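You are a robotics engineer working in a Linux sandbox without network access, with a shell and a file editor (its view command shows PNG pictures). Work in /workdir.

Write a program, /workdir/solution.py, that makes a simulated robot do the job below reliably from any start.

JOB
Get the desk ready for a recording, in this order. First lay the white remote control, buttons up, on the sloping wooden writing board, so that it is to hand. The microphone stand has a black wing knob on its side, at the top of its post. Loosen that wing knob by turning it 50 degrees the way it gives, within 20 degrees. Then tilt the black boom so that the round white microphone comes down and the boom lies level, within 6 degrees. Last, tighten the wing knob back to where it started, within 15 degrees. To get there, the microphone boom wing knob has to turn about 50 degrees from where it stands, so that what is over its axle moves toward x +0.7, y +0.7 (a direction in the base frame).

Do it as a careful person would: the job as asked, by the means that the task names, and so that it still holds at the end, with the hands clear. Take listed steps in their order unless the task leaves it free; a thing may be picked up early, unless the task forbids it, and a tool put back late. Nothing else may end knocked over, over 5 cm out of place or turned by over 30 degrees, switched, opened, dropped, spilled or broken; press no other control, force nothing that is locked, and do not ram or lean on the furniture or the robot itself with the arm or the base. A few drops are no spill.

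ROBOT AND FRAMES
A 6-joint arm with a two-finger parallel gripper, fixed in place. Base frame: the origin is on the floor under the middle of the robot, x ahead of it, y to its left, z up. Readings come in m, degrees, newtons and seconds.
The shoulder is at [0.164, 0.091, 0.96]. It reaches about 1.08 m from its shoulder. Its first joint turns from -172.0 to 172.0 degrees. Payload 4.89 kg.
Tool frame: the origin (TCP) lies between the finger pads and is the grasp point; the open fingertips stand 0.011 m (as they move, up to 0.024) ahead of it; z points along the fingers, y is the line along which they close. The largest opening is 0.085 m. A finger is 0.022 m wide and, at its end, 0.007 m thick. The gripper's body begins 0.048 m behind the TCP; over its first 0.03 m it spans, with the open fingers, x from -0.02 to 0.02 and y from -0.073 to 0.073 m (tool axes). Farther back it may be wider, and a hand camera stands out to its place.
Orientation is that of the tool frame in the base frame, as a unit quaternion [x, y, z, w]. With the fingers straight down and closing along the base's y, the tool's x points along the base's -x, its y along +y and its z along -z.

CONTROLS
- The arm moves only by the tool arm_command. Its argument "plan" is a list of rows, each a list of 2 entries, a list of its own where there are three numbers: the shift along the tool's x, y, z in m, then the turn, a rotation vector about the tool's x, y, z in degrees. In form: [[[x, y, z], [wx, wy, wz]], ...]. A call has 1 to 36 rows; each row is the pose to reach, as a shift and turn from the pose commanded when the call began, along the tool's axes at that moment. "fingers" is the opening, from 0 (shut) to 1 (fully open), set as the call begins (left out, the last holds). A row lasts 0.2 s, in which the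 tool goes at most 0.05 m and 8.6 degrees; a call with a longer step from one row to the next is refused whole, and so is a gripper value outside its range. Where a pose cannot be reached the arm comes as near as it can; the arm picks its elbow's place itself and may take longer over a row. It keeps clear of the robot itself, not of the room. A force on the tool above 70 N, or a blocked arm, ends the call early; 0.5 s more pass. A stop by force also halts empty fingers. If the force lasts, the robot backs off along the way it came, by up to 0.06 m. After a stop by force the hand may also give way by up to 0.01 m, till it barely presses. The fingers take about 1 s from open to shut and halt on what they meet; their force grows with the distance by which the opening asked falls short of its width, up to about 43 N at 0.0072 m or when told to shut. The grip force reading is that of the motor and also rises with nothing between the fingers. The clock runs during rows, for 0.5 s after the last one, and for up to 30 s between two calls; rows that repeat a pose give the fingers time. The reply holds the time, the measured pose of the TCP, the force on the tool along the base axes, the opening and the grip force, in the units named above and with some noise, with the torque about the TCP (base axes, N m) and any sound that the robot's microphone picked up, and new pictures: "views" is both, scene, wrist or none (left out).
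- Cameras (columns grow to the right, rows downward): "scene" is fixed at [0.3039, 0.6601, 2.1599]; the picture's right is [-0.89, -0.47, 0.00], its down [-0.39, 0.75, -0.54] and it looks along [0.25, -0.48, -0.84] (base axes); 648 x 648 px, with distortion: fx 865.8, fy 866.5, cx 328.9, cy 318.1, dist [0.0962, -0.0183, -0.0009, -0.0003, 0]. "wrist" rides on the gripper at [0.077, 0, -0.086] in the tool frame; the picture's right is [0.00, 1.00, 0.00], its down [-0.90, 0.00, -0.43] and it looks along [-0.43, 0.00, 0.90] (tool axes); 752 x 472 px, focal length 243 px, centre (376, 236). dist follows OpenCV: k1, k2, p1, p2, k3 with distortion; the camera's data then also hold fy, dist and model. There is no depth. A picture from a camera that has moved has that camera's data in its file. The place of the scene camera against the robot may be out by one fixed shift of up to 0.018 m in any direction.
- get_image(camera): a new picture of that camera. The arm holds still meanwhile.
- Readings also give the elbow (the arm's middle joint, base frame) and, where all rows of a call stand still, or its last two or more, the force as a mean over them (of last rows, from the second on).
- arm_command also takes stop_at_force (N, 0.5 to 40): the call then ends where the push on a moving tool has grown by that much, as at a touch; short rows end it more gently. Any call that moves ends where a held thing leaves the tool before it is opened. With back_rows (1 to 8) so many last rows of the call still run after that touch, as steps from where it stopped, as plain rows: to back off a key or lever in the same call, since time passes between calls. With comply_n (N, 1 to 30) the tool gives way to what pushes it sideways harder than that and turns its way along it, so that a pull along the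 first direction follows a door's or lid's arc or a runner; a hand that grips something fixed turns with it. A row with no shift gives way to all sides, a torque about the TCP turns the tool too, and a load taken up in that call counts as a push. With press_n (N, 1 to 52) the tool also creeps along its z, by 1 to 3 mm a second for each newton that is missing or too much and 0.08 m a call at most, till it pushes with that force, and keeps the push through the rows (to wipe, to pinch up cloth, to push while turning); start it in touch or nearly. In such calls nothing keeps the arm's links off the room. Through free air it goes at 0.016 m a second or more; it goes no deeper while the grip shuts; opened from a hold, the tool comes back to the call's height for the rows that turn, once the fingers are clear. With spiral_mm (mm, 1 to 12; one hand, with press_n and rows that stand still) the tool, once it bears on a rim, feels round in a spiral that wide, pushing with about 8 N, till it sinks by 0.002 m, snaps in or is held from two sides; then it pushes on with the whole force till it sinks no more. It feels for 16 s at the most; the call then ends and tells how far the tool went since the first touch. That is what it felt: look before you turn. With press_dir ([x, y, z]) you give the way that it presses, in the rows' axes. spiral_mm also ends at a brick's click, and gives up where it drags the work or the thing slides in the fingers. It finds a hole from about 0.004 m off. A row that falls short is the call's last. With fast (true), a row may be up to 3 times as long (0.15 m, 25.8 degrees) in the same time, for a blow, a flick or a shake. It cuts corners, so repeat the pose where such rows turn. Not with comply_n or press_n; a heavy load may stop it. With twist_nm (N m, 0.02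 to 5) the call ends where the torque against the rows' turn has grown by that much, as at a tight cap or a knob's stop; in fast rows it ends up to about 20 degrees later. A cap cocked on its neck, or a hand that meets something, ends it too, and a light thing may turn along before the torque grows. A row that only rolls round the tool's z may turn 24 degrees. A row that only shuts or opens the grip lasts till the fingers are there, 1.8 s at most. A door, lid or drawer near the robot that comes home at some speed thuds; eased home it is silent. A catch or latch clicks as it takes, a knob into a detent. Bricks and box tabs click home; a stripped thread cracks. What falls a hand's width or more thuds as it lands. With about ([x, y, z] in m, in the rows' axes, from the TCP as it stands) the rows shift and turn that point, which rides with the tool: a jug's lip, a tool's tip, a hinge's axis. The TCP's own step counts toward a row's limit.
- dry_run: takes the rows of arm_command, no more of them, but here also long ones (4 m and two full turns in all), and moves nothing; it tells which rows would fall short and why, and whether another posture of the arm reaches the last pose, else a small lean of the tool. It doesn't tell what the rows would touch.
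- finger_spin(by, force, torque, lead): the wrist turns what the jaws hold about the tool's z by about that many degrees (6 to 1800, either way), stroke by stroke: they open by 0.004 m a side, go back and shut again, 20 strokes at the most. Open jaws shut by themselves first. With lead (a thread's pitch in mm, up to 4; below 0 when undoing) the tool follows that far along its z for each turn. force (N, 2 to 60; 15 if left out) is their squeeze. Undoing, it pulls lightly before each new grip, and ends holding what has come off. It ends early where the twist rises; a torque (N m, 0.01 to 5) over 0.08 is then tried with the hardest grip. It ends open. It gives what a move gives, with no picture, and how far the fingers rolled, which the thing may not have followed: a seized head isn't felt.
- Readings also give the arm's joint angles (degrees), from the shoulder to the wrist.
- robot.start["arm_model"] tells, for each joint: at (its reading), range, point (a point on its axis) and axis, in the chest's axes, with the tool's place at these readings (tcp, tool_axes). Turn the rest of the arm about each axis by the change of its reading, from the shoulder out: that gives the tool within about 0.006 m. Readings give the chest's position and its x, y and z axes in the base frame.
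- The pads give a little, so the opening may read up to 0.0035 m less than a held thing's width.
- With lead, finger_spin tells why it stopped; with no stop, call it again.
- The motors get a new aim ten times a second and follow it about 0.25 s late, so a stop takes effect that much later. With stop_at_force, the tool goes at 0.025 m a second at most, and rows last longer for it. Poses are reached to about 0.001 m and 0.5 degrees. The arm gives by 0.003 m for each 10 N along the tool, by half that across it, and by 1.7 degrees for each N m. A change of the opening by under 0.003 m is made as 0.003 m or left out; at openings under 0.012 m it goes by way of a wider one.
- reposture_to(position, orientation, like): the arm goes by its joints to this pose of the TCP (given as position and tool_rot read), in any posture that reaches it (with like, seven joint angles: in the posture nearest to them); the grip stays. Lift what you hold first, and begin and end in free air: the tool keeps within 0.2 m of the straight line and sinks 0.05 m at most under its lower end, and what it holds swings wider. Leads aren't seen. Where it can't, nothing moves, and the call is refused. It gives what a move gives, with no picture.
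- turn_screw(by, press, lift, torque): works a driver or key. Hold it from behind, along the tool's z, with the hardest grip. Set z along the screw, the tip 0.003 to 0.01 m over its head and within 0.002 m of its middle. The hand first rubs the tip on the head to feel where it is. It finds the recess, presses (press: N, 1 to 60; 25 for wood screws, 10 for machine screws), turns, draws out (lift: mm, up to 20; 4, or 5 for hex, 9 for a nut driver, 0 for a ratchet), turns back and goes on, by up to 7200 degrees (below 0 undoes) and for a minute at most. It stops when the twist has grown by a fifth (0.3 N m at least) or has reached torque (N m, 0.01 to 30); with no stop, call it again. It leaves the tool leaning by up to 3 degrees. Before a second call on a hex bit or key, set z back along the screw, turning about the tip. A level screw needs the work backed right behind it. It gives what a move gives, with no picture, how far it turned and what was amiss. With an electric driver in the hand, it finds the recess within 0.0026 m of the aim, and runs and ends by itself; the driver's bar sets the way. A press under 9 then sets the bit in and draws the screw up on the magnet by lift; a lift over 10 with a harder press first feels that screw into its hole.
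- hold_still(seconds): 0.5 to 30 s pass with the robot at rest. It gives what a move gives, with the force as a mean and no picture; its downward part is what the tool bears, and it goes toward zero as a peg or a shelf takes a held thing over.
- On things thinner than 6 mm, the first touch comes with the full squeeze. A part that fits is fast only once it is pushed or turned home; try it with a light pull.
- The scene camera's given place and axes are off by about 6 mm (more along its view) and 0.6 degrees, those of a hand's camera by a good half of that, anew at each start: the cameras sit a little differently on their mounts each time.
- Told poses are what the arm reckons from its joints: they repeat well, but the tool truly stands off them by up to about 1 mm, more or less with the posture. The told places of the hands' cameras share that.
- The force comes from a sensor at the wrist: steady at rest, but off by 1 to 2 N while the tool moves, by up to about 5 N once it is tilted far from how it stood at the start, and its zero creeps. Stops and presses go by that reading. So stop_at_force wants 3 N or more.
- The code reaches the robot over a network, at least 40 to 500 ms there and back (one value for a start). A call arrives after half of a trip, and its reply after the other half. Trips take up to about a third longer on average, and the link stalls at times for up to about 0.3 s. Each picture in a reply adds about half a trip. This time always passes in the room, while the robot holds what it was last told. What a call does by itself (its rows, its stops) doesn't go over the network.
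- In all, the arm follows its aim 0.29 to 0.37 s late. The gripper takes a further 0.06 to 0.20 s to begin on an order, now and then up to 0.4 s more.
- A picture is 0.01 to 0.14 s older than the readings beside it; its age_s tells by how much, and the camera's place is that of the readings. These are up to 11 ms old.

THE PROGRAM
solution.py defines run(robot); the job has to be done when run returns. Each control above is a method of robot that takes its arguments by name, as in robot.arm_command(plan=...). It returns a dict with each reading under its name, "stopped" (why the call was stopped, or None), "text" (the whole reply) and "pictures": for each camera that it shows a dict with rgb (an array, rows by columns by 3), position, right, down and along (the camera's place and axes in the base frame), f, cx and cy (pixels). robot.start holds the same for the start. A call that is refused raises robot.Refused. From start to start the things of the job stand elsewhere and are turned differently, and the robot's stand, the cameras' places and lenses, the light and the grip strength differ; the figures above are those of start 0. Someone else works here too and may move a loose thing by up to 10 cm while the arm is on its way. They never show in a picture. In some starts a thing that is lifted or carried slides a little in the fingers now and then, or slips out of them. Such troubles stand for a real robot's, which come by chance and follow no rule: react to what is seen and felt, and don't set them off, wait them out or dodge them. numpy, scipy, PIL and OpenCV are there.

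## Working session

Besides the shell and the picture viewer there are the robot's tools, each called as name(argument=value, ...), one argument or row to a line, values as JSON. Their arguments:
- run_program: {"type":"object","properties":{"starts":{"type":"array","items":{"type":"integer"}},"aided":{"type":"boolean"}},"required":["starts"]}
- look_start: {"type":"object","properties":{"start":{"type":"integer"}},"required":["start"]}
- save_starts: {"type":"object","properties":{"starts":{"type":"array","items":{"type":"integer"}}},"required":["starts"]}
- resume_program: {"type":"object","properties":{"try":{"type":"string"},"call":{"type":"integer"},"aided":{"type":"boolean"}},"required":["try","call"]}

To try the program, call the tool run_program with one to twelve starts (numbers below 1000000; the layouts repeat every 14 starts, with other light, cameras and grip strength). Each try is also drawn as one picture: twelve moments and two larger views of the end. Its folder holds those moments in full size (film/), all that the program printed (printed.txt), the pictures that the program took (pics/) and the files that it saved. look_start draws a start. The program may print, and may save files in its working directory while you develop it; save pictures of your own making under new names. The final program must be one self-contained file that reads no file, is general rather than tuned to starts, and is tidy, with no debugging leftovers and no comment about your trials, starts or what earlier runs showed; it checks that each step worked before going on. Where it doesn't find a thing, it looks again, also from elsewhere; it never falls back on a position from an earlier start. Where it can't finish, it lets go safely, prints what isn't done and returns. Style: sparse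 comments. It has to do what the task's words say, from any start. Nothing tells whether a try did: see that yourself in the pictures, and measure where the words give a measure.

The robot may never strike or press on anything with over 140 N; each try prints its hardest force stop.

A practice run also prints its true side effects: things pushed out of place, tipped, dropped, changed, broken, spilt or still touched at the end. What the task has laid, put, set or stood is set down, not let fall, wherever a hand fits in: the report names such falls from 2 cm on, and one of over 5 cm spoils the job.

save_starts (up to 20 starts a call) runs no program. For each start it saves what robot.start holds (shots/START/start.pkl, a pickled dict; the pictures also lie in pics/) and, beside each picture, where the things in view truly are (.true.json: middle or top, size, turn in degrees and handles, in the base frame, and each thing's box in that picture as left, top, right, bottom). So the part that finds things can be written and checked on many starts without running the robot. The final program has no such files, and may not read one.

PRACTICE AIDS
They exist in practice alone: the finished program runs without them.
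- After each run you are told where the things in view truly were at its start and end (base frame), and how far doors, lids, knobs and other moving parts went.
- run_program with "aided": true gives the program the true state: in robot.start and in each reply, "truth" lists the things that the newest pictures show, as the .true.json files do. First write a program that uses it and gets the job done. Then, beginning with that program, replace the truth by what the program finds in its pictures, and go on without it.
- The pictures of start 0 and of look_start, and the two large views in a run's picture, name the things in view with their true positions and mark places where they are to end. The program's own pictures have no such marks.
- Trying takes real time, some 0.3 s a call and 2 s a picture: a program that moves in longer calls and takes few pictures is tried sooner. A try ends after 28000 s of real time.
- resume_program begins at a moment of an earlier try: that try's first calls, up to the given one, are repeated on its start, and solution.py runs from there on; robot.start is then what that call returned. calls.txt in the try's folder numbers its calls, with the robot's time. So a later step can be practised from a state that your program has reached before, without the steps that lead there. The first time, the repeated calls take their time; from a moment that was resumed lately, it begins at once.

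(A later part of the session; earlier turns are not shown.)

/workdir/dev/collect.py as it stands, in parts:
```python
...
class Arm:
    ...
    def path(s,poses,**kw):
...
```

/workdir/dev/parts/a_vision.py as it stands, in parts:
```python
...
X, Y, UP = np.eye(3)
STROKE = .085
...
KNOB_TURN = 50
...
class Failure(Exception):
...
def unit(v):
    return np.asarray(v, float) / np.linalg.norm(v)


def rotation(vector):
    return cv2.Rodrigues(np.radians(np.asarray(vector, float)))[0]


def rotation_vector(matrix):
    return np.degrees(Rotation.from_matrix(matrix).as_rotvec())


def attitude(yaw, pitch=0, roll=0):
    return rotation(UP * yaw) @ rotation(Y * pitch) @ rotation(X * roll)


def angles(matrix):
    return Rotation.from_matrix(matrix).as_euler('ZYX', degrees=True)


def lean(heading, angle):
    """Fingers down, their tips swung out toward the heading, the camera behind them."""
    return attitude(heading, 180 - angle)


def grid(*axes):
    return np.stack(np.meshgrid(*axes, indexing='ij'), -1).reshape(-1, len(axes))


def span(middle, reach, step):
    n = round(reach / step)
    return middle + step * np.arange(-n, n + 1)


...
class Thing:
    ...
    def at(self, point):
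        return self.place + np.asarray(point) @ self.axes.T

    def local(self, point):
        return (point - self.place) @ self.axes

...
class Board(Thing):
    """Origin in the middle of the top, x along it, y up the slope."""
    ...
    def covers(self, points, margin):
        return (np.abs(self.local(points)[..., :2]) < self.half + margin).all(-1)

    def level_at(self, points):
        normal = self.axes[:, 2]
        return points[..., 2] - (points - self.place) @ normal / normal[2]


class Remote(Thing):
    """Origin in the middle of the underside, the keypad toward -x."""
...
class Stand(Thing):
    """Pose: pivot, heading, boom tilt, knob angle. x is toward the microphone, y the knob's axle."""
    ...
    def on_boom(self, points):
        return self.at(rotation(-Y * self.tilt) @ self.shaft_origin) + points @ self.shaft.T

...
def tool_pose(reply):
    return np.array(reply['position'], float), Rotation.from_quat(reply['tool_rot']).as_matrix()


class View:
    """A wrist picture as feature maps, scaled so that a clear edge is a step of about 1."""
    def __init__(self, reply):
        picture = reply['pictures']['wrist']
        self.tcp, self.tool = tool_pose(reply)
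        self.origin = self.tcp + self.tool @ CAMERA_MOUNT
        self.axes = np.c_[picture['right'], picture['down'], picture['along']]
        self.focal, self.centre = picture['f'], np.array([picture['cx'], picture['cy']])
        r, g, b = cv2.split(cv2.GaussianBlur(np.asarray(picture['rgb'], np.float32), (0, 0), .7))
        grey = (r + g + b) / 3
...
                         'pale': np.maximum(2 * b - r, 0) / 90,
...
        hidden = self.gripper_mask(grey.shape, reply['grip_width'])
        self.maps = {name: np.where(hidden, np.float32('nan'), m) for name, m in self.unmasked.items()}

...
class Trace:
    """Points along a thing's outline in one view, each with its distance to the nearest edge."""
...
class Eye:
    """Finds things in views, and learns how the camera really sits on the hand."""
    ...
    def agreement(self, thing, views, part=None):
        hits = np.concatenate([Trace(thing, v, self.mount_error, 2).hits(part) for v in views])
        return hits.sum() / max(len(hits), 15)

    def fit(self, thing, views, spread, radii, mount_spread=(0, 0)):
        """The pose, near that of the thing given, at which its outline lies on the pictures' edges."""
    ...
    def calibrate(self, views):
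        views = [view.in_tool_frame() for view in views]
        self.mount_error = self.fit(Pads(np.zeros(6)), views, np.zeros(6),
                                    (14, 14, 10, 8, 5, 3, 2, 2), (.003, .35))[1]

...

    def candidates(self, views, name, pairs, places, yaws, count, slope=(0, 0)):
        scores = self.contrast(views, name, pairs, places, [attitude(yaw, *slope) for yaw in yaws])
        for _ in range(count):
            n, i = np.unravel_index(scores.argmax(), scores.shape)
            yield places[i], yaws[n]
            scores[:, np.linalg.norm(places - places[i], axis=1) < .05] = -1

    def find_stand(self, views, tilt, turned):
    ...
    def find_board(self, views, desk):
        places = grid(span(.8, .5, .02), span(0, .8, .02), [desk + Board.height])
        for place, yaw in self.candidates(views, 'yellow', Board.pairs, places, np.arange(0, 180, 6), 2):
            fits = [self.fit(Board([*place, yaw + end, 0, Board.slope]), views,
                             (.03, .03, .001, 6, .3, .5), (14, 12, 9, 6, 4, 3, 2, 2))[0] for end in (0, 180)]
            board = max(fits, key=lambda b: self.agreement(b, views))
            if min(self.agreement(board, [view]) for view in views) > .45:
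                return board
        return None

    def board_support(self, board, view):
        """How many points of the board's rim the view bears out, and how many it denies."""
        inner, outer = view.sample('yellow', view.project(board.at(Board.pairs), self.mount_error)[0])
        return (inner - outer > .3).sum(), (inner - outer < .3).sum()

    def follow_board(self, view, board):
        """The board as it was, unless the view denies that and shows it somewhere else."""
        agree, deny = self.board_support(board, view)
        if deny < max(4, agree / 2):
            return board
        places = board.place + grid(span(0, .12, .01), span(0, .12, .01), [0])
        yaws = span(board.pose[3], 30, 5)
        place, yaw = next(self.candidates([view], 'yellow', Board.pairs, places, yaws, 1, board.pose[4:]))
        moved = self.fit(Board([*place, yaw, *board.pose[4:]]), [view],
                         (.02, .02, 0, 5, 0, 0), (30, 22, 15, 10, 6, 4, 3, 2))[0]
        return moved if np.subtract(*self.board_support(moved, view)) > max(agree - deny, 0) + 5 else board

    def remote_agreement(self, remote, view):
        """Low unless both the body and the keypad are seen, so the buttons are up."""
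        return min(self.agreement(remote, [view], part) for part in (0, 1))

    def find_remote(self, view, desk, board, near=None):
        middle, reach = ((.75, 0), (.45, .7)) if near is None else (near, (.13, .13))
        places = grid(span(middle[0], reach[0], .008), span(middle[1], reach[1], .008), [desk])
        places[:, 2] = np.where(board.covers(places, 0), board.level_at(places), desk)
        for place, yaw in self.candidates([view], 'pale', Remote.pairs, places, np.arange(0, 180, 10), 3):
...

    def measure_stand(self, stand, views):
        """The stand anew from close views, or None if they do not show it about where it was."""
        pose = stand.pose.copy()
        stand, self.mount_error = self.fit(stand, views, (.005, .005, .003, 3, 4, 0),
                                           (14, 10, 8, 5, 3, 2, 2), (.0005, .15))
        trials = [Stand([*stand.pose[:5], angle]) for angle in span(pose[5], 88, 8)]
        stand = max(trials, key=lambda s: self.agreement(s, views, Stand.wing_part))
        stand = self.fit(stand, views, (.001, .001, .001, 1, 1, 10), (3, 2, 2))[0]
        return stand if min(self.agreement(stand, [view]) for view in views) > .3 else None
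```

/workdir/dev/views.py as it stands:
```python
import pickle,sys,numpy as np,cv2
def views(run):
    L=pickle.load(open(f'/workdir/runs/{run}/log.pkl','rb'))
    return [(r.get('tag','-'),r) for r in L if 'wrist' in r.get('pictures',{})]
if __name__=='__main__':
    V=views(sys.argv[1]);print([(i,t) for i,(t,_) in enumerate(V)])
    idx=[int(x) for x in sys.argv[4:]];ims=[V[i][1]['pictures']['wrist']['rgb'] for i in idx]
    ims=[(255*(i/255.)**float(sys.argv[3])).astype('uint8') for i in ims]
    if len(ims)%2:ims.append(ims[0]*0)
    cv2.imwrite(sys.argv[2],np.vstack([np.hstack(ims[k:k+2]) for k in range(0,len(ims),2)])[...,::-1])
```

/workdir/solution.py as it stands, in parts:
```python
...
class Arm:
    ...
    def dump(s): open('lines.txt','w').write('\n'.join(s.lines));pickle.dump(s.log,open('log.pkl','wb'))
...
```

View /workdir/m0.png

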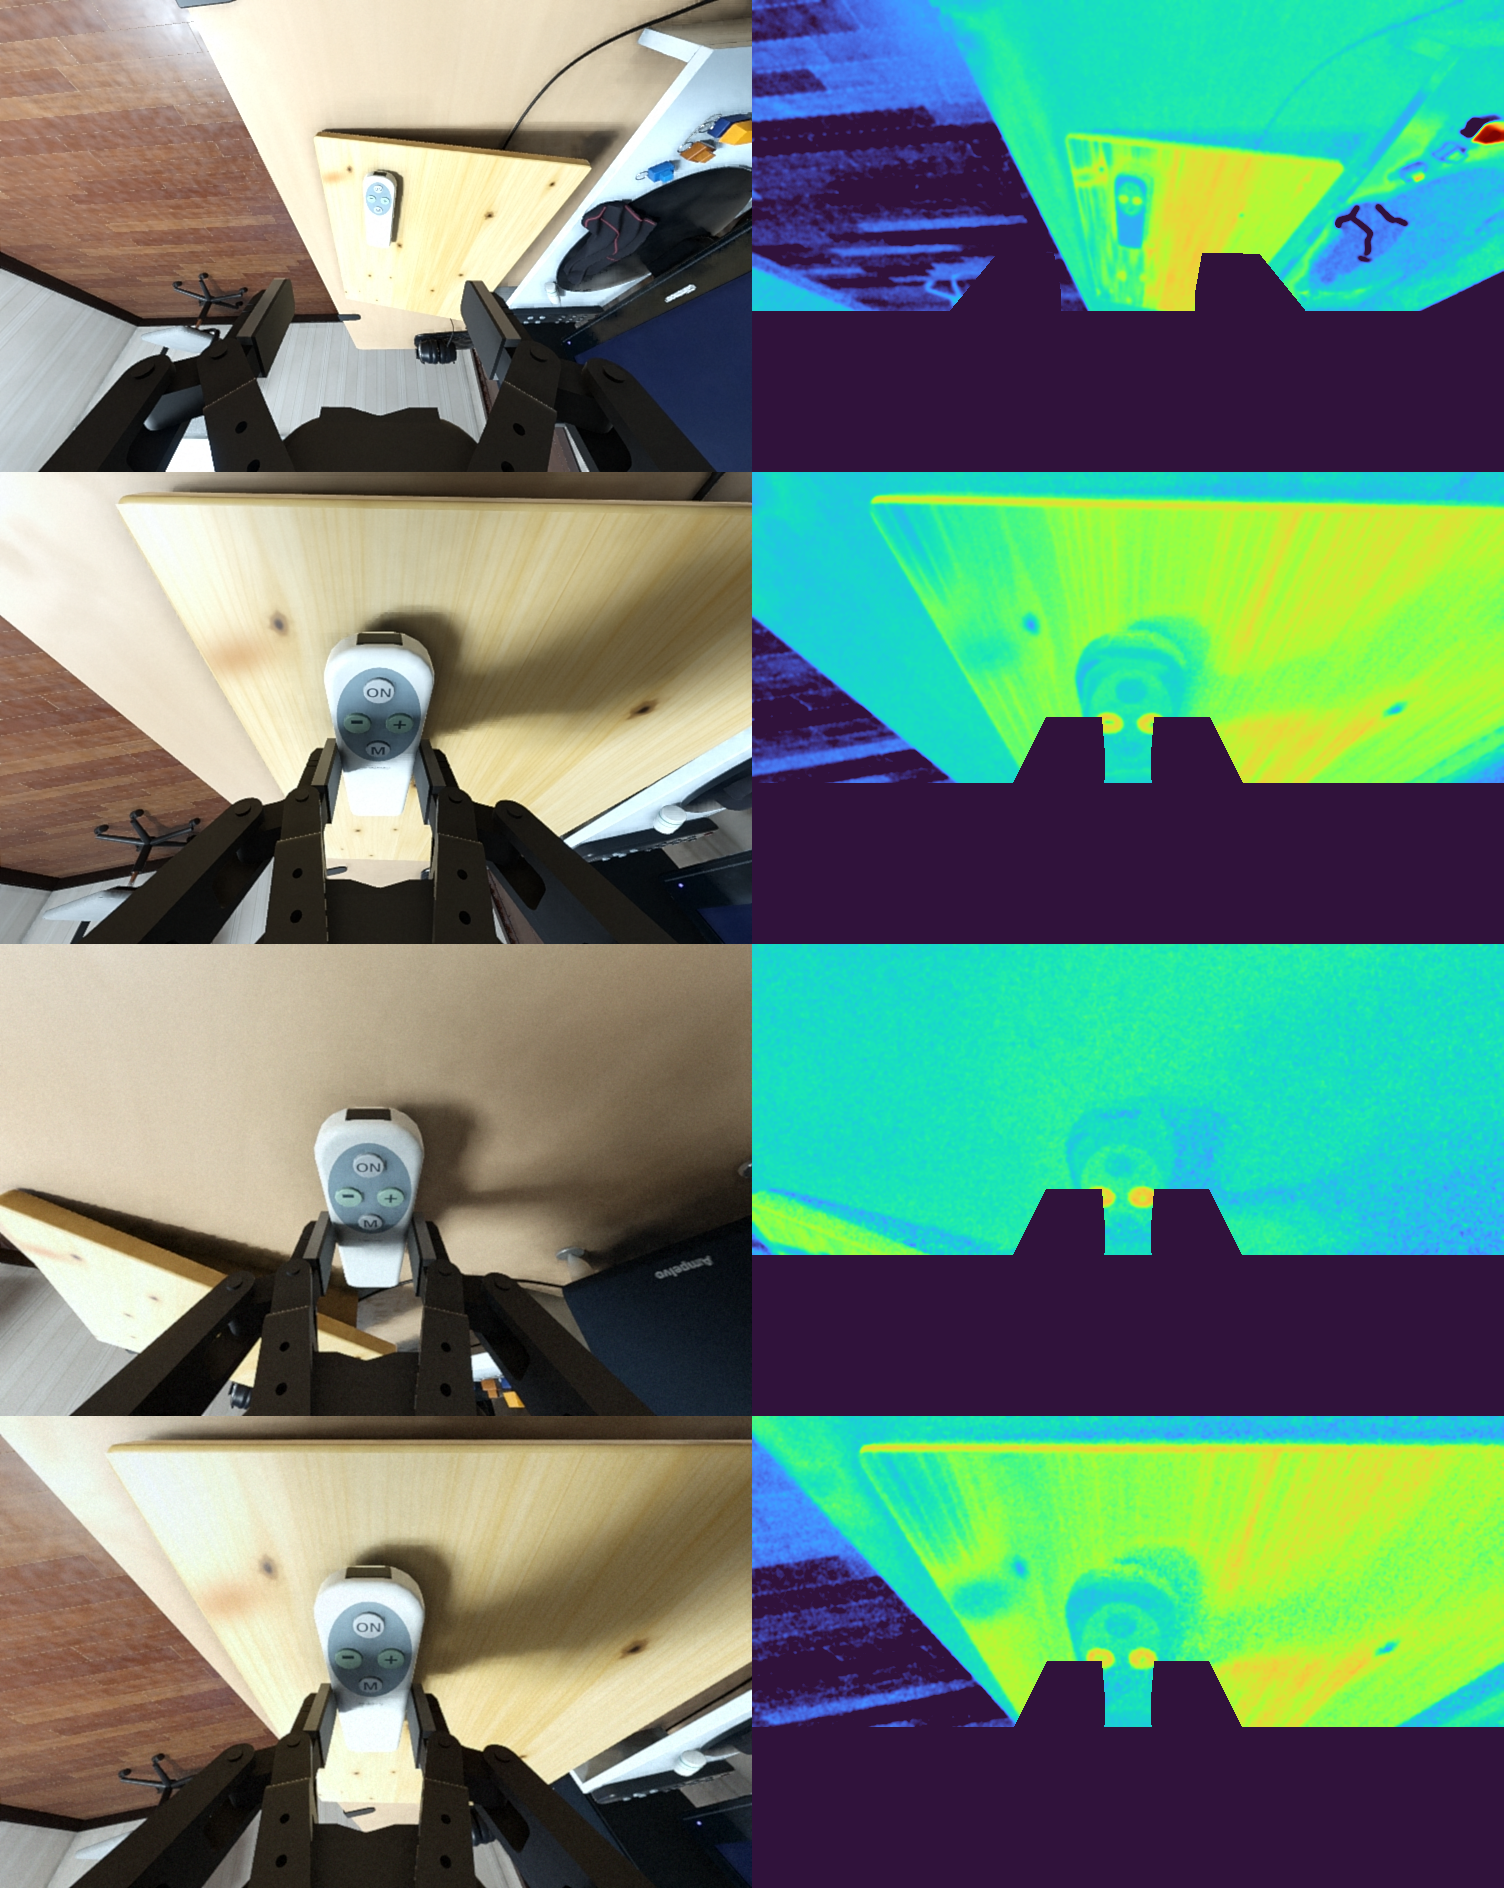

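```bash
cd /workdir/dev; cat > tb2.py <<'E'
import sys,time;sys.path.insert(0,'parts')
from a_vision import *
from views import views
import kin
ims=[]
def hue(rgb):
    r,g,b=cv2.split(cv2.GaussianBlur(np.asarray(rgb,np.float32),(0,0),1.5))
    return np.clip((g-(r+b)/2)/(np.abs(r-b)+20),0,.3)*np.clip((r-b)/15,0,1)/.12
col=lambda m:cv2.applyColorMap(np.clip((m+1)*60,0,255).astype(np.uint8),cv2.COLORMAP_TURBO)[...,::-1]
for r,ks in [('005_start32',['P2','C']),('005_start20',['P2','C']),('005_start7',['V1','C']),('005_start27',['V1','C'])]:
    V={}
    for t,q in views(r)[::-1]:V[t]=q
    for k in ks:ims.append(col(hue(V[k]['pictures']['wrist']['rgb']))[:340])
cv2.imwrite('/workdir/m0.png',np.vstack([np.hstack(ims[i:i+2]) for i in range(0,8,2)])[...,::-1])
E
python3 tb2.py
```

```text
(no output)
```

View /workdir/m0.png

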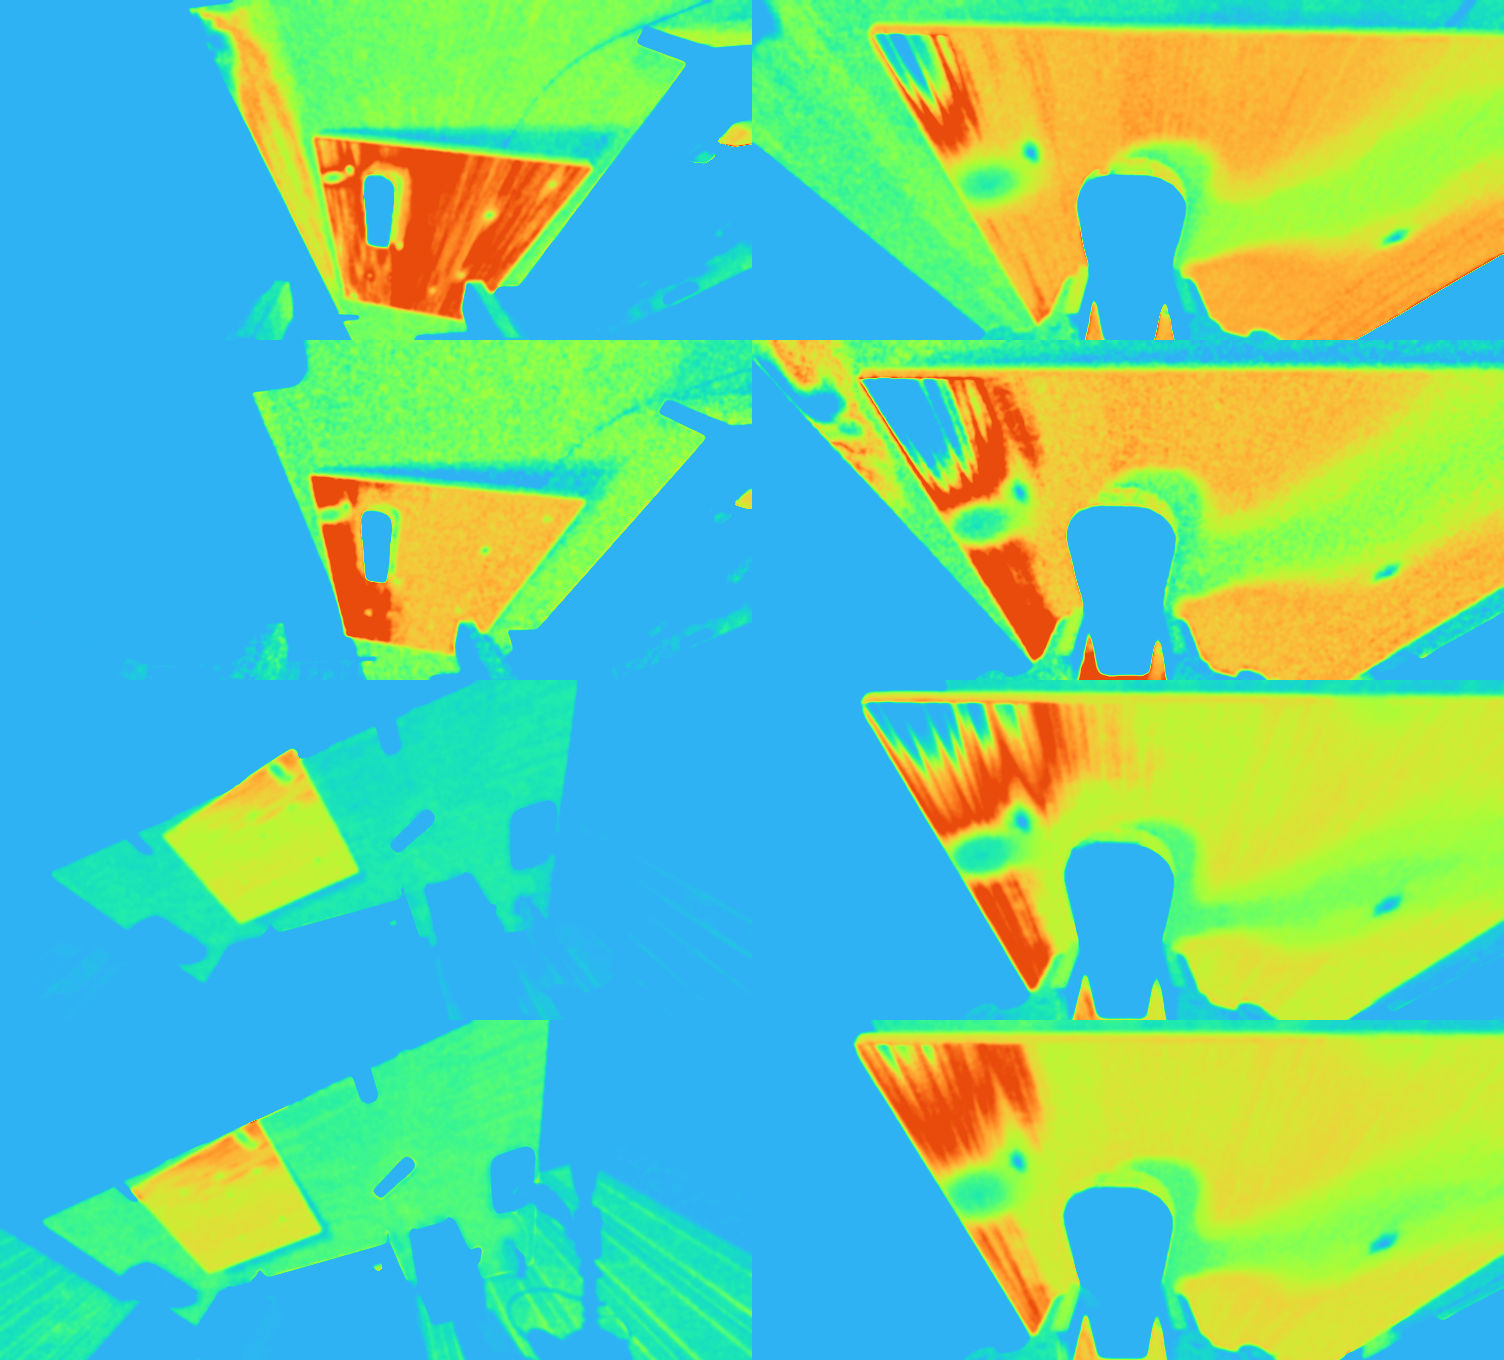

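```bash
cd /workdir/dev; python3 - <<'E'
s=open('parts/a_vision.py').read()
s=s.replace("""        self.unmasked = {'dark': -grey / 70, 'ink': -np.log(r + 10) / .7, 'keypad': (120 - r) / 70,
                         'pale': np.maximum(2 * b - r, 0) / 90,
                         'yellow': cv2.GaussianBlur((g - (r + b) / 2) / (grey + 120), (0, 0), .8) / .045}
""","""        yellow = cv2.GaussianBlur(g - (r + b) / 2, (0, 0), .8)
        warmth = cv2.GaussianBlur(r - b, (0, 0), .8)
        self.unmasked = {'dark': -grey / 70, 'ink': -np.log(r + 10) / .7, 'keypad': (120 - r) / 70,
                         'pale': np.maximum(2 * b - r, 0) / 90, 'yellow': yellow / (grey + 120) / .045,
                         'pine': np.clip(yellow / (np.abs(warmth) + 20), 0, .3) * np.clip(warmth, 0, 15) / 1.5}
""")
s=s.replace("self.candidates(views, 'yellow', Board.pairs","self.candidates(views, 'pine', Board.pairs")
a=s.index("    def board_support");b=s.index("    def remote_agreement")
s=s[:a]+'''    def follow_board(self, view, board):
        """The board as it was, unless the view denies that and clearly shows it somewhere else."""
        def merit(guess, radii):
            fitted = self.fit(guess, [view], (.006, .006, .001, 2, .3, .3), radii)[0]
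            hits = Trace(fitted, view, self.mount_error, 2).hits()
            return hits.sum() / max(len(hits), 60), fitted

        if len(Trace(board, view, self.mount_error, 2).hits()) < 40:
            return board
        before = merit(board, (10, 7, 5, 3, 2))[0]
        if before > .6:
            return board
        places = board.place + grid(span(0, .12, .01), span(0, .12, .01), [0])
        guesses = self.candidates([view], 'pine', Board.pairs, places, span(board.pose[3], 30, 5), 4,
                                  board.pose[4:], .025)
        after, moved = max((merit(Board([*place, yaw, *board.pose[4:]]), (36, 28, 20, 14, 10, 7, 5, 3, 2))
                            for place, yaw in guesses), key=lambda case: case[0])
        return moved if after > max(.55, before + .2) else board

'''+s[b:]
s=s.replace("count, slope=(0, 0)):","count, slope=(0, 0), apart=.05):").replace("axis=1) < .05] = -1","axis=1) < apart] = -1")
a=s.index("    def measure_stand")
s=s[:a]+'''    def follow_remote(self, view, remote):
        """The remote anew, if it has at most slid or swung a little between the fingers."""
        fits = [self.fit(Remote([*remote.place, *angles(remote.axes @ attitude(0, swing))]), [view],
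                         (.004, .004, .004, 1.5, 6, 1), (24, 16, 11, 8, 5, 3, 2, 2))[0] for swing in (0, -12, 12)]
        remote = max(fits, key=lambda r: self.agreement(r, [view]))
        return remote if self.remote_agreement(remote, view) > .3 else None

    def follow_stand(self, views, stand):
        """The stand anew, or None if the views do not all show it about where it was."""
        stand, mount_error = self.fit(stand, views, (.004, .004, .002, 3, 4, 0),
                                      (14, 10, 8, 5, 3, 2, 2), (.0004, .12) if len(views) > 3 else (0, 0))
        if min(self.agreement(stand, [view]) for view in views) < .35:
            return None
        self.mount_error = mount_error
        return stand

    def read_knob(self, views, stand):
        trials = [Stand([*stand.pose[:5], angle]) for angle in span(stand.turned, 88, 8)]
        stand = max(trials, key=lambda s: self.agreement(s, views, Stand.wing_part))
        stand = self.fit(stand, views, (.001, .001, .001, 1, 1, 10), (3, 2, 2))[0]
        return stand if self.agreement(stand, views, Stand.wing_part) > .5 else None
'''
open('parts/a_vision.py','w').write(s)
E
cat > parts/b_motion.py <<'E'


# Motion

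class Arm:
    def __init__(self, robot):
        self.robot = robot
        self.take(robot.start)

    def take(self, reply):
        self.reply = reply
        self.tcp, self.tool = self.aim = tool_pose(reply)

    def rows(self, poses):
        origin, axes = self.aim
        return [[((place - origin) @ axes).tolist(), rotation_vector(axes.T @ tool).tolist()]
                for place, tool in poses]

    def reaches(self, *poses):
        return not self.robot.dry_run(plan=self.rows(poses)).get('would fall short')

    def follow(self, poses, loaded=False, opening=None, **options):
        """Runs through the poses; False if stopped. Under load the arm stands off what it was told."""
        if opening is not None:
            options['fingers'] = opening / STROKE
        views = options.pop('views', 'none')
        for i in range(0, len(poses), 36):
            part = poses[i:i + 36]
            last = i + 36 >= len(poses)
            self.take(self.robot.arm_command(plan=self.rows(part), views=views if last else 'none', **options))
            if self.reply['stopped']:
                return False
            if loaded:
                self.aim = part[-1]
        return True

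    def go(self, place, tool=None, step=.04, **options):
        origin, axes = self.aim
        turn = np.zeros(3) if tool is None else rotation_vector(axes.T @ tool)
        n = int(np.ceil(max(1, np.linalg.norm(place - origin) / step, np.linalg.norm(turn) / 7)))
        shares = [k / n for k in range(1, n + 1)] + [1, 1]
        return self.follow([(origin + (place - origin) * s, axes @ rotation(turn * s)) for s in shares], **options)

    def view(self):
        if 'wrist' not in self.reply.get('pictures', {}):
            return View(self.robot.get_image(camera='wrist'))
        return View(self.reply)

    def look(self, place, tool=None, **options):
        self.go(place, tool, views='wrist', **options)
        return self.view()

    def set_fingers(self, opening, **options):
        self.follow([self.aim] * 3, opening=opening, **options)

    def holds(self, width):
        return abs(self.reply['grip_width'] - width) < .005

    def back_off(self, distance):
        self.go(self.tcp - self.tool[:, 2] * distance)

    def swung(self, pose, pivot, axis, angle):
        turn = rotation(axis * angle)
        return pivot + turn @ (pose[0] - pivot), turn @ pose[1]


# The job

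class Job:
    LOOKOUTS = [(.53, .08, 30), (.6, -.17, 25), (.58, -.3, -10), (.48, -.08, 5), (.42, .16, 50)]
    LOOKOUT_HEIGHT = 1.28
    GRIP_LEAN = 20
    FINGER_REACH = .023
    REMOTE_OPENING = .064

    def __init__(self, robot):
        self.arm = Arm(robot)
        self.eye = Eye()
        self.overview = []
        self.stand = self.board = self.desk = self.knob_start = None
        self.carrying = False

    # Looking

    def rise(self):
        """Up and toward the robot, clear of everything on the desk."""
        tcp = self.arm.tcp
        radius = np.linalg.norm(tcp[:2])
        if radius > .75 and tcp[2] < .9:
            self.arm.go(tcp * [.93, .93, 1] + UP * .12)
        elif radius <= .75 and tcp[2] < self.LOOKOUT_HEIGHT - .05:
            self.arm.go(np.r_[tcp[:2], min(self.LOOKOUT_HEIGHT, tcp[2] + .2)])

    def search(self, name, find, fresh=True):
        """Looks over the desk from one place after another till find(views) gives the thing."""
        if fresh or not self.overview:
            self.overview = []
            self.rise()
        for x, y, heading in self.LOOKOUTS * 2:
            if len(self.overview) == 2:
                thing = find(self.overview)
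                if thing is not None:
                    return thing
            view = self.arm.look(np.array([x, y, self.LOOKOUT_HEIGHT]), lean(heading, 15), opening=STROKE)
            self.overview = self.overview[-1:] + [view]
        raise Failure(f'cannot find the {name}')

    def survey(self):
        def find(views):
            self.eye.mount_error = np.zeros(6)
            self.eye.calibrate(views)
            return self.eye.find_stand(views, 20, 0)

        self.stand = self.search('microphone stand', find)
        self.desk = self.stand.place[2] - Stand.height

    def find_board_and_remote(self, fresh):
        def find(views):
            self.board = self.eye.find_board(views, self.desk)
            return self.board and self.eye.find_remote(views[-1], self.desk, self.board)

        return self.search('writing board, or the remote with its buttons up', find, fresh)

    # The remote

    def is_laid(self, remote):
        return (self.board.covers(remote.at(Remote.footprint), -.01).all()
                and abs(self.board.local(remote.place)[2]) < .01
                and remote.axes[:, 2] @ self.board.axes[:, 2] > np.cos(np.radians(6)))

    def lay_remote(self, fresh=False):
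        remote = None
        for _ in range(8):
            if remote is None:
                remote = self.find_board_and_remote(fresh)
                fresh = True
            if self.is_laid(remote):
                return
            remote, gripped = self.grip_remote(remote)
            if gripped:
                remote = self.look_back(self.carry(remote))
        raise Failure('the remote does not come to lie on the board')

    def grip_pose(self, remote):
        outward = remote.axes[:2, 0] @ remote.place[:2] > 0
        tool = remote.axes @ lean(0 if outward else 180, self.GRIP_LEAN)
        return remote.at(UP * .0065) - tool[:, 2] * self.FINGER_REACH, tool

    def grip_remote(self, remote):
        """Comes down on the remote by stages. Gives the remote as last seen, and whether it is held."""
        arm = self.arm
        for height, leeway in ((.085, .02), (.028, .006)):
            place, tool = self.grip_pose(remote)
            guard = {'stop_at_force': 5} if height < .05 else {}
            view = arm.look(place + UP * height, tool, opening=self.REMOTE_OPENING, **guard)
            seen = self.eye.find_remote(view, self.desk, self.board, remote.place)
            if seen is None or np.linalg.norm(seen.place - remote.place) > leeway or self.is_laid(seen):
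                arm.go(place + UP * .1)
                return seen, False
            remote = seen
        place, tool = self.grip_pose(remote)
        view = arm.look(place, tool, step=.003, stop_at_force=4)
        seen = self.eye.follow_remote(view, remote)
        if seen is not None and arm.tcp[2] < place[2] + .004:
            arm.set_fingers(0)
            if arm.holds(Remote.width):
                self.carrying = True
                return seen, True
            arm.set_fingers(self.REMOTE_OPENING)
        return self.look_back(remote), False

    def look_back(self, remote):
        """Lifts the open hand away and looks for the remote about where it was left."""
        arm = self.arm
        arm.go(arm.tcp + UP * .05)
        heading = np.degrees(np.arctan2(arm.tool[1, 2], arm.tool[0, 2]))
        view = arm.look(arm.tcp + attitude(heading) @ [-.08, 0, .1], lean(heading, 20), opening=STROKE)
        self.board = self.eye.follow_board(view, self.board)
        return self.eye.find_remote(view, self.desk, self.board, remote.place)

    def hand_for(self, remote, place, axes):
        """The pose of the hand that brings the held remote to a place and attitude."""
        turn = axes @ remote.axes.T
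        return place + turn @ (self.arm.tcp - remote.place), turn @ self.arm.tool

    def choose_spot(self, remote):
        """Along the board, in its lower half, and as near its middle as the arm reaches with ease."""
        board = self.board
        side = -np.sign(board.axes[:2, 0] @ board.place[:2])
        along_hand = np.sign(remote.axes[:, 0] @ -self.arm.tool[:, 0])
        axes = board.axes @ attitude(0 if along_hand == -side else 180)
        for share in np.linspace(0, 1, 6):
            spot = board.at([side * .115 * share, -.05 - .035 * share, 0])
            place, tool = self.hand_for(remote, spot, axes)
            if self.arm.reaches((place + unit(place * [1, 1, 0]) * .015 + UP * .01, tool)):
                break
        return Remote([*spot, *angles(axes)])

    def clear_height(self, place, axes):
        """The least height at which the remote and the fingers pass over the desk and the board."""
        points = place + (Remote.footprint * [1.2, 2, 1]) @ axes.T
        over = self.board.covers(points, .01)
        needed = np.where(over, self.board.level_at(points) + .011, self.desk + .012)
        return place[2] + (needed - points[:, 2]).max()

    def hop(self, remote, goal, via):
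        """One short, low stretch of the way; False if the remote met something."""
        way = (via - remote.place) * [1, 1, 0]
        share = min(1, .11 / max(np.linalg.norm(way), 1e-6))
        turn = rotation_vector(goal.axes @ remote.axes.T)
        stages = [(remote.place + way * s, rotation(turn * s) @ remote.axes) for s in np.linspace(0, share, 5)]
        height = max(self.clear_height(*stage) for stage in stages)
        place, axes = stages[-1]
        end = self.hand_for(remote, np.r_[place[:2], height], axes)
        if height > remote.place[2] + .002:
            self.arm.go(self.arm.tcp + UP * (height - remote.place[2]), step=.01)
            if not self.arm.holds(Remote.width):
                return True
        return self.arm.go(*end, step=.02, stop_at_force=7, views='wrist')

    def carry(self, remote):
        """Takes the held remote onto the board, or else back to where it lay, and lets go there."""
        arm, source = self.arm, remote
        goal = planned_for = None
        for hops in range(30):
            if not arm.holds(Remote.width):
                break
            view = arm.view()
            seen = self.eye.follow_remote(view, remote) or remote
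            slid = np.linalg.norm(seen.at(Remote.footprint) - remote.at(Remote.footprint), axis=1).max() > .006
            remote, self.board = seen, self.eye.follow_board(view, self.board)
            if hops >= 16:
                goal = source
            elif slid or self.board is not planned_for:
                goal, planned_for = self.choose_spot(remote), self.board
            before = arm.tcp, arm.tool
            if np.linalg.norm((goal.place - remote.place)[:2]) < .008:
                if self.set_down(remote, goal):
                    break
            elif not self.hop(remote, goal, self.waypoint(remote, goal)):
                arm.go(arm.tcp + UP * .02, step=.01)
            turn = arm.tool @ before[1].T
            remote = Remote([*arm.tcp + turn @ (remote.place - before[0]), *angles(turn @ remote.axes)])
        else:
            raise Failure('found no place to set the remote down')
        arm.set_fingers(self.REMOTE_OPENING)
        self.carrying = False
        return remote

    def waypoint(self, remote, goal):
        """The way leads over the low part of the board's end, so that a slip is only a short fall."""
        here, there = self.board.local(remote.place), self.board.local(goal.place)
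        if abs(here[0]) > Board.half[0] + .06 > abs(there[0]) and here[1] > there[1] + .03:
            return self.board.at([np.sign(here[0]) * (Board.half[0] + .1), there[1], 0])
        return goal.place

    def set_down(self, remote, goal):
        """Lowers the remote till it touches; False if nothing is there to bear it."""
        place, tool = self.hand_for(remote, goal.place, goal.axes)
        if not self.arm.go(place - UP * .009, tool, step=.002, stop_at_force=4):
            return True
        if not self.arm.holds(Remote.width):
            return True
        self.arm.go(place + UP * .015, step=.01)
        return False

    # The stand

    def viewpoints(self):
        stand = self.stand
        side = lean(stand.heading - 90, 50)
        return [(stand.at([0, .03, .16]), lean(stand.heading, 0)),
                (stand.at([-.08, .12, .1]), lean(stand.heading, 30)),
                (stand.at([-.11, .08, .075]), lean(stand.heading - 45, 50)),
                (stand.at(Stand.knob) - side[:, 2] * .07, side)]

    def measure_stand(self, from_side):
        """Goes round the stand, from above to the knob's side or back; False if it is not there."""
        views = []
        for n in (3, 2, 1, 0) if from_side else (0, 1, 2, 3):
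            views.append(self.arm.look(*self.viewpoints()[n], opening=STROKE))
            stand = self.eye.follow_stand(views, self.stand)
            if stand is None:
                return False
            self.stand = stand
        stand = self.eye.read_knob(views, self.stand)
        self.stand = stand or self.stand
        return stand is not None

    def approach_stand(self):
        """From afar to the knob's side, with the stand measured."""
        for attempt in range(4):
            view = self.arm.look(self.stand.at([-.13, -.08, .24]), lean(self.stand.heading, 0), opening=STROKE)
            stand = self.eye.follow_stand([view], self.stand)
            if stand is not None and self.measure_stand(from_side=False):
                return
            self.stand = self.search('microphone stand', lambda views: self.eye.find_stand(
                views, self.stand.tilt, self.stand.turned))
        raise Failure('cannot make out the microphone stand and its knob')

    def inspect(self, from_side):
        """Measures the stand; tells whether the hand ends at the knob's side or above the boom."""
        if self.measure_stand(from_side):
            return not from_side
        self.rise()
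        self.approach_stand()
        return True

    def set_knob(self, angle, tolerance):
        for _ in range(4):
            if abs(self.stand.turned - angle) < tolerance:
                return
            if not self.at_side:
                self.at_side = self.inspect(from_side=False)
            self.turn_knob(angle)
            self.at_side = self.inspect(from_side=True)
        if abs(self.stand.turned - angle) >= tolerance:
            raise Failure(f'the knob stands {abs(self.stand.turned - angle):.0f} degrees off')

    def turn_knob(self, angle):
        """Takes the wing by its two ends, slanting from above, and swings the hand round its axle."""
        arm, stand = self.arm, self.stand
        knob = stand.at(Stand.knob)
        for slant in (50, 44, 38, 32):
            tool = lean(stand.heading - 90, slant)
            grip = knob - tool[:, 2] * .013, tool
            sweep = [arm.swung(grip, knob, stand.axle, a) for a in np.linspace(stand.turned, angle, 11)]
            before, after = [(place - axes[:, 2] * .05, axes) for place, axes in (sweep[0], sweep[-1])]
            if arm.reaches(before, *sweep, after):
                break
        else:
            raise Failure('the knob is out of reach')
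        view = arm.look(*before, opening=.052)
        seen = self.eye.follow_stand([view], stand)
        if seen is None or np.linalg.norm(seen.place - stand.place) > .004:
            return
        if arm.go(*sweep[0], stop_at_force=5):
            arm.set_fingers(0)
            if arm.holds(Stand.knob_length):
                steps = np.linspace(0, angle - stand.turned, 17)[1:]
                poses = [arm.swung(arm.aim, knob, stand.axle, a) for a in steps]
                if arm.follow(poses + poses[-1:] * 2, loaded=True, twist_nm=1):
                    self.stand = Stand([*stand.pose[:5], angle])
            arm.set_fingers(.05)
        arm.back_off(.06)

    def loosen_knob(self):
        self.approach_stand()
        self.at_side = True
        self.knob_start = self.stand.turned
        self.set_knob(self.knob_start + KNOB_TURN, 9)

    def tighten_knob(self):
        self.set_knob(self.knob_start + 1, 7)

    def level_boom(self):
        for _ in range(4):
            if abs(self.stand.tilt) < 2.5:
                return
            if abs(self.stand.turned - self.knob_start - KNOB_TURN) > 15:
                self.set_knob(self.knob_start + KNOB_TURN, 9)
            if self.at_side:
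                self.at_side = self.inspect(from_side=True)
                continue
            self.tilt_boom()
            self.at_side = self.inspect(from_side=False)
        if abs(self.stand.tilt) >= 2.5:
            raise Failure(f'the boom stands {self.stand.tilt:.0f} degrees off level')

    def tilt_boom(self):
        """Grips the rod over the stand's foot, where a push cannot tip it, and leads it down."""
        arm, stand = self.arm, self.stand
        tool = stand.shaft @ lean(0, 0)
        rod = stand.on_boom(X * .095)
        view = arm.look(rod - tool[:, 2] * .07, tool, opening=.042)
        seen = self.eye.follow_stand([view], stand)
        if seen is None or np.linalg.norm(seen.on_boom(X * .095) - rod) > .004:
            return
        if arm.go(rod - tool[:, 2] * .012, tool, stop_at_force=5):
            arm.set_fingers(0)
            if arm.holds(.014):
                self.lead_boom()
            arm.set_fingers(.04)
        arm.back_off(.08)

    def lead_boom(self):
        arm, stand = self.arm, self.stand

        def elevation():
            x, _, z = stand.local(arm.tcp)
            return np.degrees(np.arctan2(z, x))

        grip, offset = arm.aim, stand.tilt - elevation()
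        tilt, give = stand.tilt, .002
        for _ in range(14):
            goal = max(tilt - 4, 0)
            place, tool = arm.swung(grip, stand.place, stand.axle, stand.tilt - goal)
            moved = arm.go(place + tool[:, 2] * give, tool, step=.003, loaded=True, stop_at_force=22)
            if not arm.holds(.014):
                break
            tilt = elevation() + offset
            if tilt < .8 or not moved or np.linalg.norm(arm.reply['wrist_force']) > 28:
                break
            give = np.clip(give + .08 * np.radians(tilt - goal), 0, .009)
        self.stand = Stand([*stand.pose[:4], tilt, stand.turned])

    def let_go(self):
        arm = self.arm
        if self.carrying:
            arm.go(arm.tcp - UP * .1, step=.002, stop_at_force=4)
        if arm.reply['grasp_force'] > 5:
            arm.set_fingers(min(STROKE, arm.reply['grip_width'] + .022))
            arm.back_off(.06)
        self.rise()


def run(robot):
    job = Job(robot)
    steps = [('find the desk and the stand', job.survey),
             ('lay the remote on the board', job.lay_remote),
             ('loosen the wing knob', job.loosen_knob),
             ('level the boom', job.level_boom),
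             ('tighten the wing knob', job.tighten_knob),
             ('check that the remote still lies on the board', lambda: job.lay_remote(fresh=True))]
    for n, (_, step) in enumerate(steps):
        try:
            step()
        except (Failure, robot.Refused) as reason:
            print(f'Stopped: {reason}. Not done:', '; '.join(name for name, _ in steps[n:]))
            job.let_go()
            return
    print('The remote lies on the board, the boom is level and the knob is tight.')
E
cat > parts/c_record.py <<'E'


# ---- development recorder (not part of the final program)
import pickle, sys, time, traceback
_run = run
def run(robot):
    log, lines = [], []
    def where():
        f = sys._getframe(2); names = []
        while f:
            if f.f_code.co_name not in ('follow', 'go', 'look', 'call', 'run', '<module>', '<lambda>', 'wrapped'): names.append(f.f_code.co_name)
            if f.f_code.co_name == 'run': break
            f = f.f_back
        return '<'.join(names[:2])
    class Spy:
        Refused = robot.Refused; start = robot.start
        def __getattr__(s, name):
            def call(**k):
                r = getattr(robot, name)(**k); w = where()
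                if name == 'dry_run': lines.append(f"  dry {w} {'short' if r.get('would fall short') else 'ok'}"); return r
                d = {a: b for a, b in r.items() if a not in ('scene', 'wrist')}; d['tag'] = w; log.append(d)
                lines.append(f"{len(log)-1} t{r['t']:.0f} {w} p{r['position']} F{r['wrist_force']} w{r['grip_width']} {r['grasp_force']} {'PIC' if r.get('pictures') else ''} {(r['stopped'] or '')[:60]} {[x for x in r['text'].splitlines() if 'sound' in x or 'heard' in x] or ''}")
                return r
            return call
    def spy(name):
        f = getattr(Eye, name)
        if hasattr(f, 'orig'): f = f.orig
        def wrapped(s, v, *a, **k):
            r = f(s, v, *a, **k); vs = v if isinstance(v, list) else [v]
            if name == 'follow_board' and r is a[0]: return r
            lines.append(f"    {name} " + ('None' if r is None else f"{np.round(r.pose[:3], 4).tolist()} {np.round(r.pose[3:], 1).tolist()} {[round(float(s.agreement(r, [x])), 2) for x in vs]}" + (f" wing {s.agreement(r, vs, 7):.2f}" if name == 'read_knob' else '')))
            return r
        wrapped.orig = f; setattr(Eye, name, wrapped)
    for n in ('find_stand', 'find_board', 'find_remote', 'follow_board', 'follow_remote', 'follow_stand', 'read_knob'): spy(n)
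    try: _run(Spy())
    finally:
        open('lines.txt', 'w').write('\n'.join(lines) + '\n')
        for d in log:
            for c in d.get('pictures', {}).values(): c['rgb'] = cv2.imencode('.webp', np.asarray(c['rgb']), [cv2.IMWRITE_WEBP_QUALITY, 101])[1]
        pickle.dump(log, open('log.pkl', 'wb'))
E
cat > build.sh <<'E'
cd /workdir/dev; cat parts/a_vision.py parts/b_motion.py > sol.py
if [ "$1" = final ]; then cp sol.py ../solution.py; else cat sol.py parts/c_record.py > ../solution.py; fi
python3 -m pyflakes sol.py 2>/dev/null; python3 -c "import sol"
E
sh build.sh; df -h /workdir | tail -1; du -sh /workdir/runs
```

```text
/dev/vda        252G  1.9G   80G   3% /
430M	/workdir/runs
```

run_program(
  starts=[100],
)

```text
start 100: the program crashed; ended at 37 s after 13 calls; force stops 0; side effects: aircon remote is still touched; picture: runs/006_start100/film.png
truly, at the start (base frame, m): white remote control middle [0.73, -0.051, 0.715], turned 72.0 degrees; wooden writing slope middle [0.963, -0.377, 0.741], turned -50.0 degrees; microphone boom wing knob middle [0.565, 0.25, 0.979], turned to 0.0 degrees (shut 0.0, open 90.0); microphone boom middle [0.603, 0.236, 1.013], turned to 25.0 degrees (shut 0.0, open 35.0); microphone boom swivel middle [0.585, 0.229, 0.977], turned to -0.0 degrees (shut 0.0, open 60.0)
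truly, at the end (base frame, m): white remote control middle [0.729, -0.054, 0.715], turned 72.0 degrees; wooden writing slope middle [0.963, -0.377, 0.741], turned -50.0 degrees; microphone boom wing knob middle [0.565, 0.25, 0.979], turned to 0.0 degrees (shut 0.0, open 90.0); microphone boom middle [0.603, 0.236, 1.013], turned to 25.0 degrees (shut 0.0, open 35.0); white remote's mode button middle [0.713, -0.049, 0.723], slid to -0.0 (shut 0.0, open 0.001); white remote's warmer button middle [0.698, -0.035, 0.723], slid to -0.0 (shut 0.0, open 0.001); white remote's cooler button middle [0.693, -0.052, 0.723], slid to -0.0 (shut 0.0, open 0.001); white remote's on button middle [0.679, -0.038, 0.723], slid to -0.0 (shut 0.0, open 0.001); left speaker grille middle [0.803, 0.111, 0.849], turned -44.0 degrees; orange key fob middle [0.974, 0.019, 0.782], turned -37.0 degrees; orange key fob's button middle [0.974, 0.019, 0.795], slid to -0.0 (shut 0.0, open 0.004); brown key fob middle [0.974, 0.005, 0.782], turned -64.0 degrees; blue key fob middle [0.992, -0.027, 0.782], turned -10.0 degrees; blue key fob's button middle [0.992, -0.027, 0.789], slid to -0.0 (shut 0.0, open 0.004); brown key fob's button middle [0.989, -0.001, 0.79], slid to -0.0 (shut 0.0, open 0.004); left speaker middle [0.864, 0.174, 0.836], turned -44.0 degrees
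truly, parts that move: microphone boom wing knob turns from 0 (shut) to 90 (open) degrees: 0 at the start, 0 to 0 on the way, 0 at the end; microphone boom turns from 0 (shut) to 35 (open) degrees: 25 at the start, 25 to 25 on the way, 25 at the end; microphone boom swivel turns from 0 (shut) to 60 (open) degrees: -0 at the start, -0 to -0 on the way, -0 at the end; pop filter turns from 0 (shut) to 45 (open) degrees: 0 at the start, 0 to 0 on the way, 0 at the end; microphone turns from 0 (shut) to 30 (open) degrees: -0 at the start, -0 to -0 on the way, -0 at the end; white remote's mode button slides from 0 (shut) to 1 (open) mm: -0 at the start, -0 to -0 on the way, -0 at the end; white remote's cooler button slides from 0 (shut) to 1 (open) mm: -0 at the start, -0 to -0 on the way, -0 at the end; white remote's warmer button slides from 0 (shut) to 1 (open) mm: -0 at the start, -0 to -0 on the way, -0 at the end
Traceback (most recent call last):
  File "solution.py", line 913, in run
    try: _run(Spy())
         ~~~~^^^^^^^
  File "solution.py", line 873, in run
    step()
    ~~~~^^
  File "solution.py", line 587, in lay_remote
    remote = self.look_back(self.carry(remote))
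                            ~~~~~~~~~~^^^^^^^^
  File "solution.py", line 674, in carry
    view = arm.view()
  File "solution.py", line 492, in view
    return View(self.robot.get_image(camera='wrist'))
                ~~~~~~~~~~~~~~~~~~~~^^^^^^^^^^^^^^^^
  File "solution.py", line 900, in call
    lines.append(f"{len(log)-1} t{r['t']:.0f} {w} p{r['position']} F{r['wrist_force']} w{r['grip_width']} {r['grasp_force']} {'PIC' if r.get('pictures') else ''} {(r['stopped'] or '')[:60]} {[x for x in r['text'].splitlines() if 'sound' in x or 'heard' in x] or ''}")
                                  ~^^^^^
KeyError: 't'
```

```bash
cd /workdir/dev; python3 - <<'E'
s=open('parts/b_motion.py').read()
s=s.replace("""            return View(self.robot.get_image(camera='wrist'))
""","""            self.follow([self.aim], views='wrist')
""")
open('parts/b_motion.py','w').write(s)
E
sh build.sh; wc -l sol.py; cat ../runs/006_start100/lines.txt | cut -c1-200
```

```text
878 sol.py
0 t2 rise<search p[0.5425, -0.1226, 1.2799] F[0.1, 0.0, -0.1] w0.0852 0.1   
1 t4 search<survey p[0.5297, 0.0798, 1.2798] F[0.2, -0.6, -0.7] w0.0852 0.0 PIC  
2 t7 search<survey p[0.6003, -0.1699, 1.2788] F[0.2, -0.5, -0.9] w0.0852 0.0 PIC  
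    find_stand [0.5804, 0.2211, 0.9817] [44.8, 24.5, 0.0] [0.88, 0.75]
    find_board [0.9535, -0.3899, 0.7524] [310.1, -0.3, 10.0] [0.64, 0.78]
    find_remote [0.7228, -0.0614, 0.7099] [-18.8, 0.2, 0.1] [0.89]
3 t15 grip_remote<lay_remote p[0.7166, -0.0596, 0.8238] F[-0.3, -0.3, -0.9] w0.0644 0.1 PIC  
    find_remote [0.7207, -0.0514, 0.7115] [-18.4, 0.6, -0.5] [0.92]
4 t18 grip_remote<lay_remote p[0.7138, -0.0493, 0.7676] F[-0.2, -0.4, -0.9] w0.0644 0.0 PIC  
    find_remote [0.7212, -0.0512, 0.7116] [-18.4, 0.5, 0.1] [0.8]
5 t22 grip_remote<lay_remote p[0.7139, -0.0485, 0.7393] F[-0.3, -0.1, -0.4] w0.0644 0.1 PIC  
    follow_remote None
6 t24 look_back<grip_remote p[0.7136, -0.0488, 0.7899] F[-0.5, -0.5, -1.4] w0.0644 0.0   
7 t26 look_back<grip_remote p[0.6376, -0.0235, 0.8896] F[-0.1, -0.4, -1.3] w0.0852 0.1 PIC  
    find_remote [0.7216, -0.0529, 0.7095] [-18.3, 0.2, -0.4] [0.89]
8 t27 grip_remote<lay_remote p[0.7142, -0.0504, 0.8224] F[-0.6, -0.4, -0.9] w0.0644 0.0 PIC  
    find_remote [0.7208, -0.0517, 0.7118] [-18.5, 0.5, -0.4] [0.93]
9 t31 grip_remote<lay_remote p[0.7136, -0.0493, 0.7681] F[-0.3, -0.6, -1.0] w0.0644 0.0 PIC  
    find_remote [0.7212, -0.0514, 0.7119] [-18.5, 0.5, 0.0] [0.85]
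10 t34 grip_remote<lay_remote p[0.7141, -0.0492, 0.7407] F[-0.1, -0.3, -0.5] w0.0644 0.1 PIC  
    follow_remote [0.7223, -0.0511, 0.7118] [-18.0, 0.1, -0.2] [0.72]
11 t36 set_fingers<grip_remote p[0.7141, -0.0492, 0.7409] F[0.2, -0.4, -0.2] w0.0404 45.1   
```

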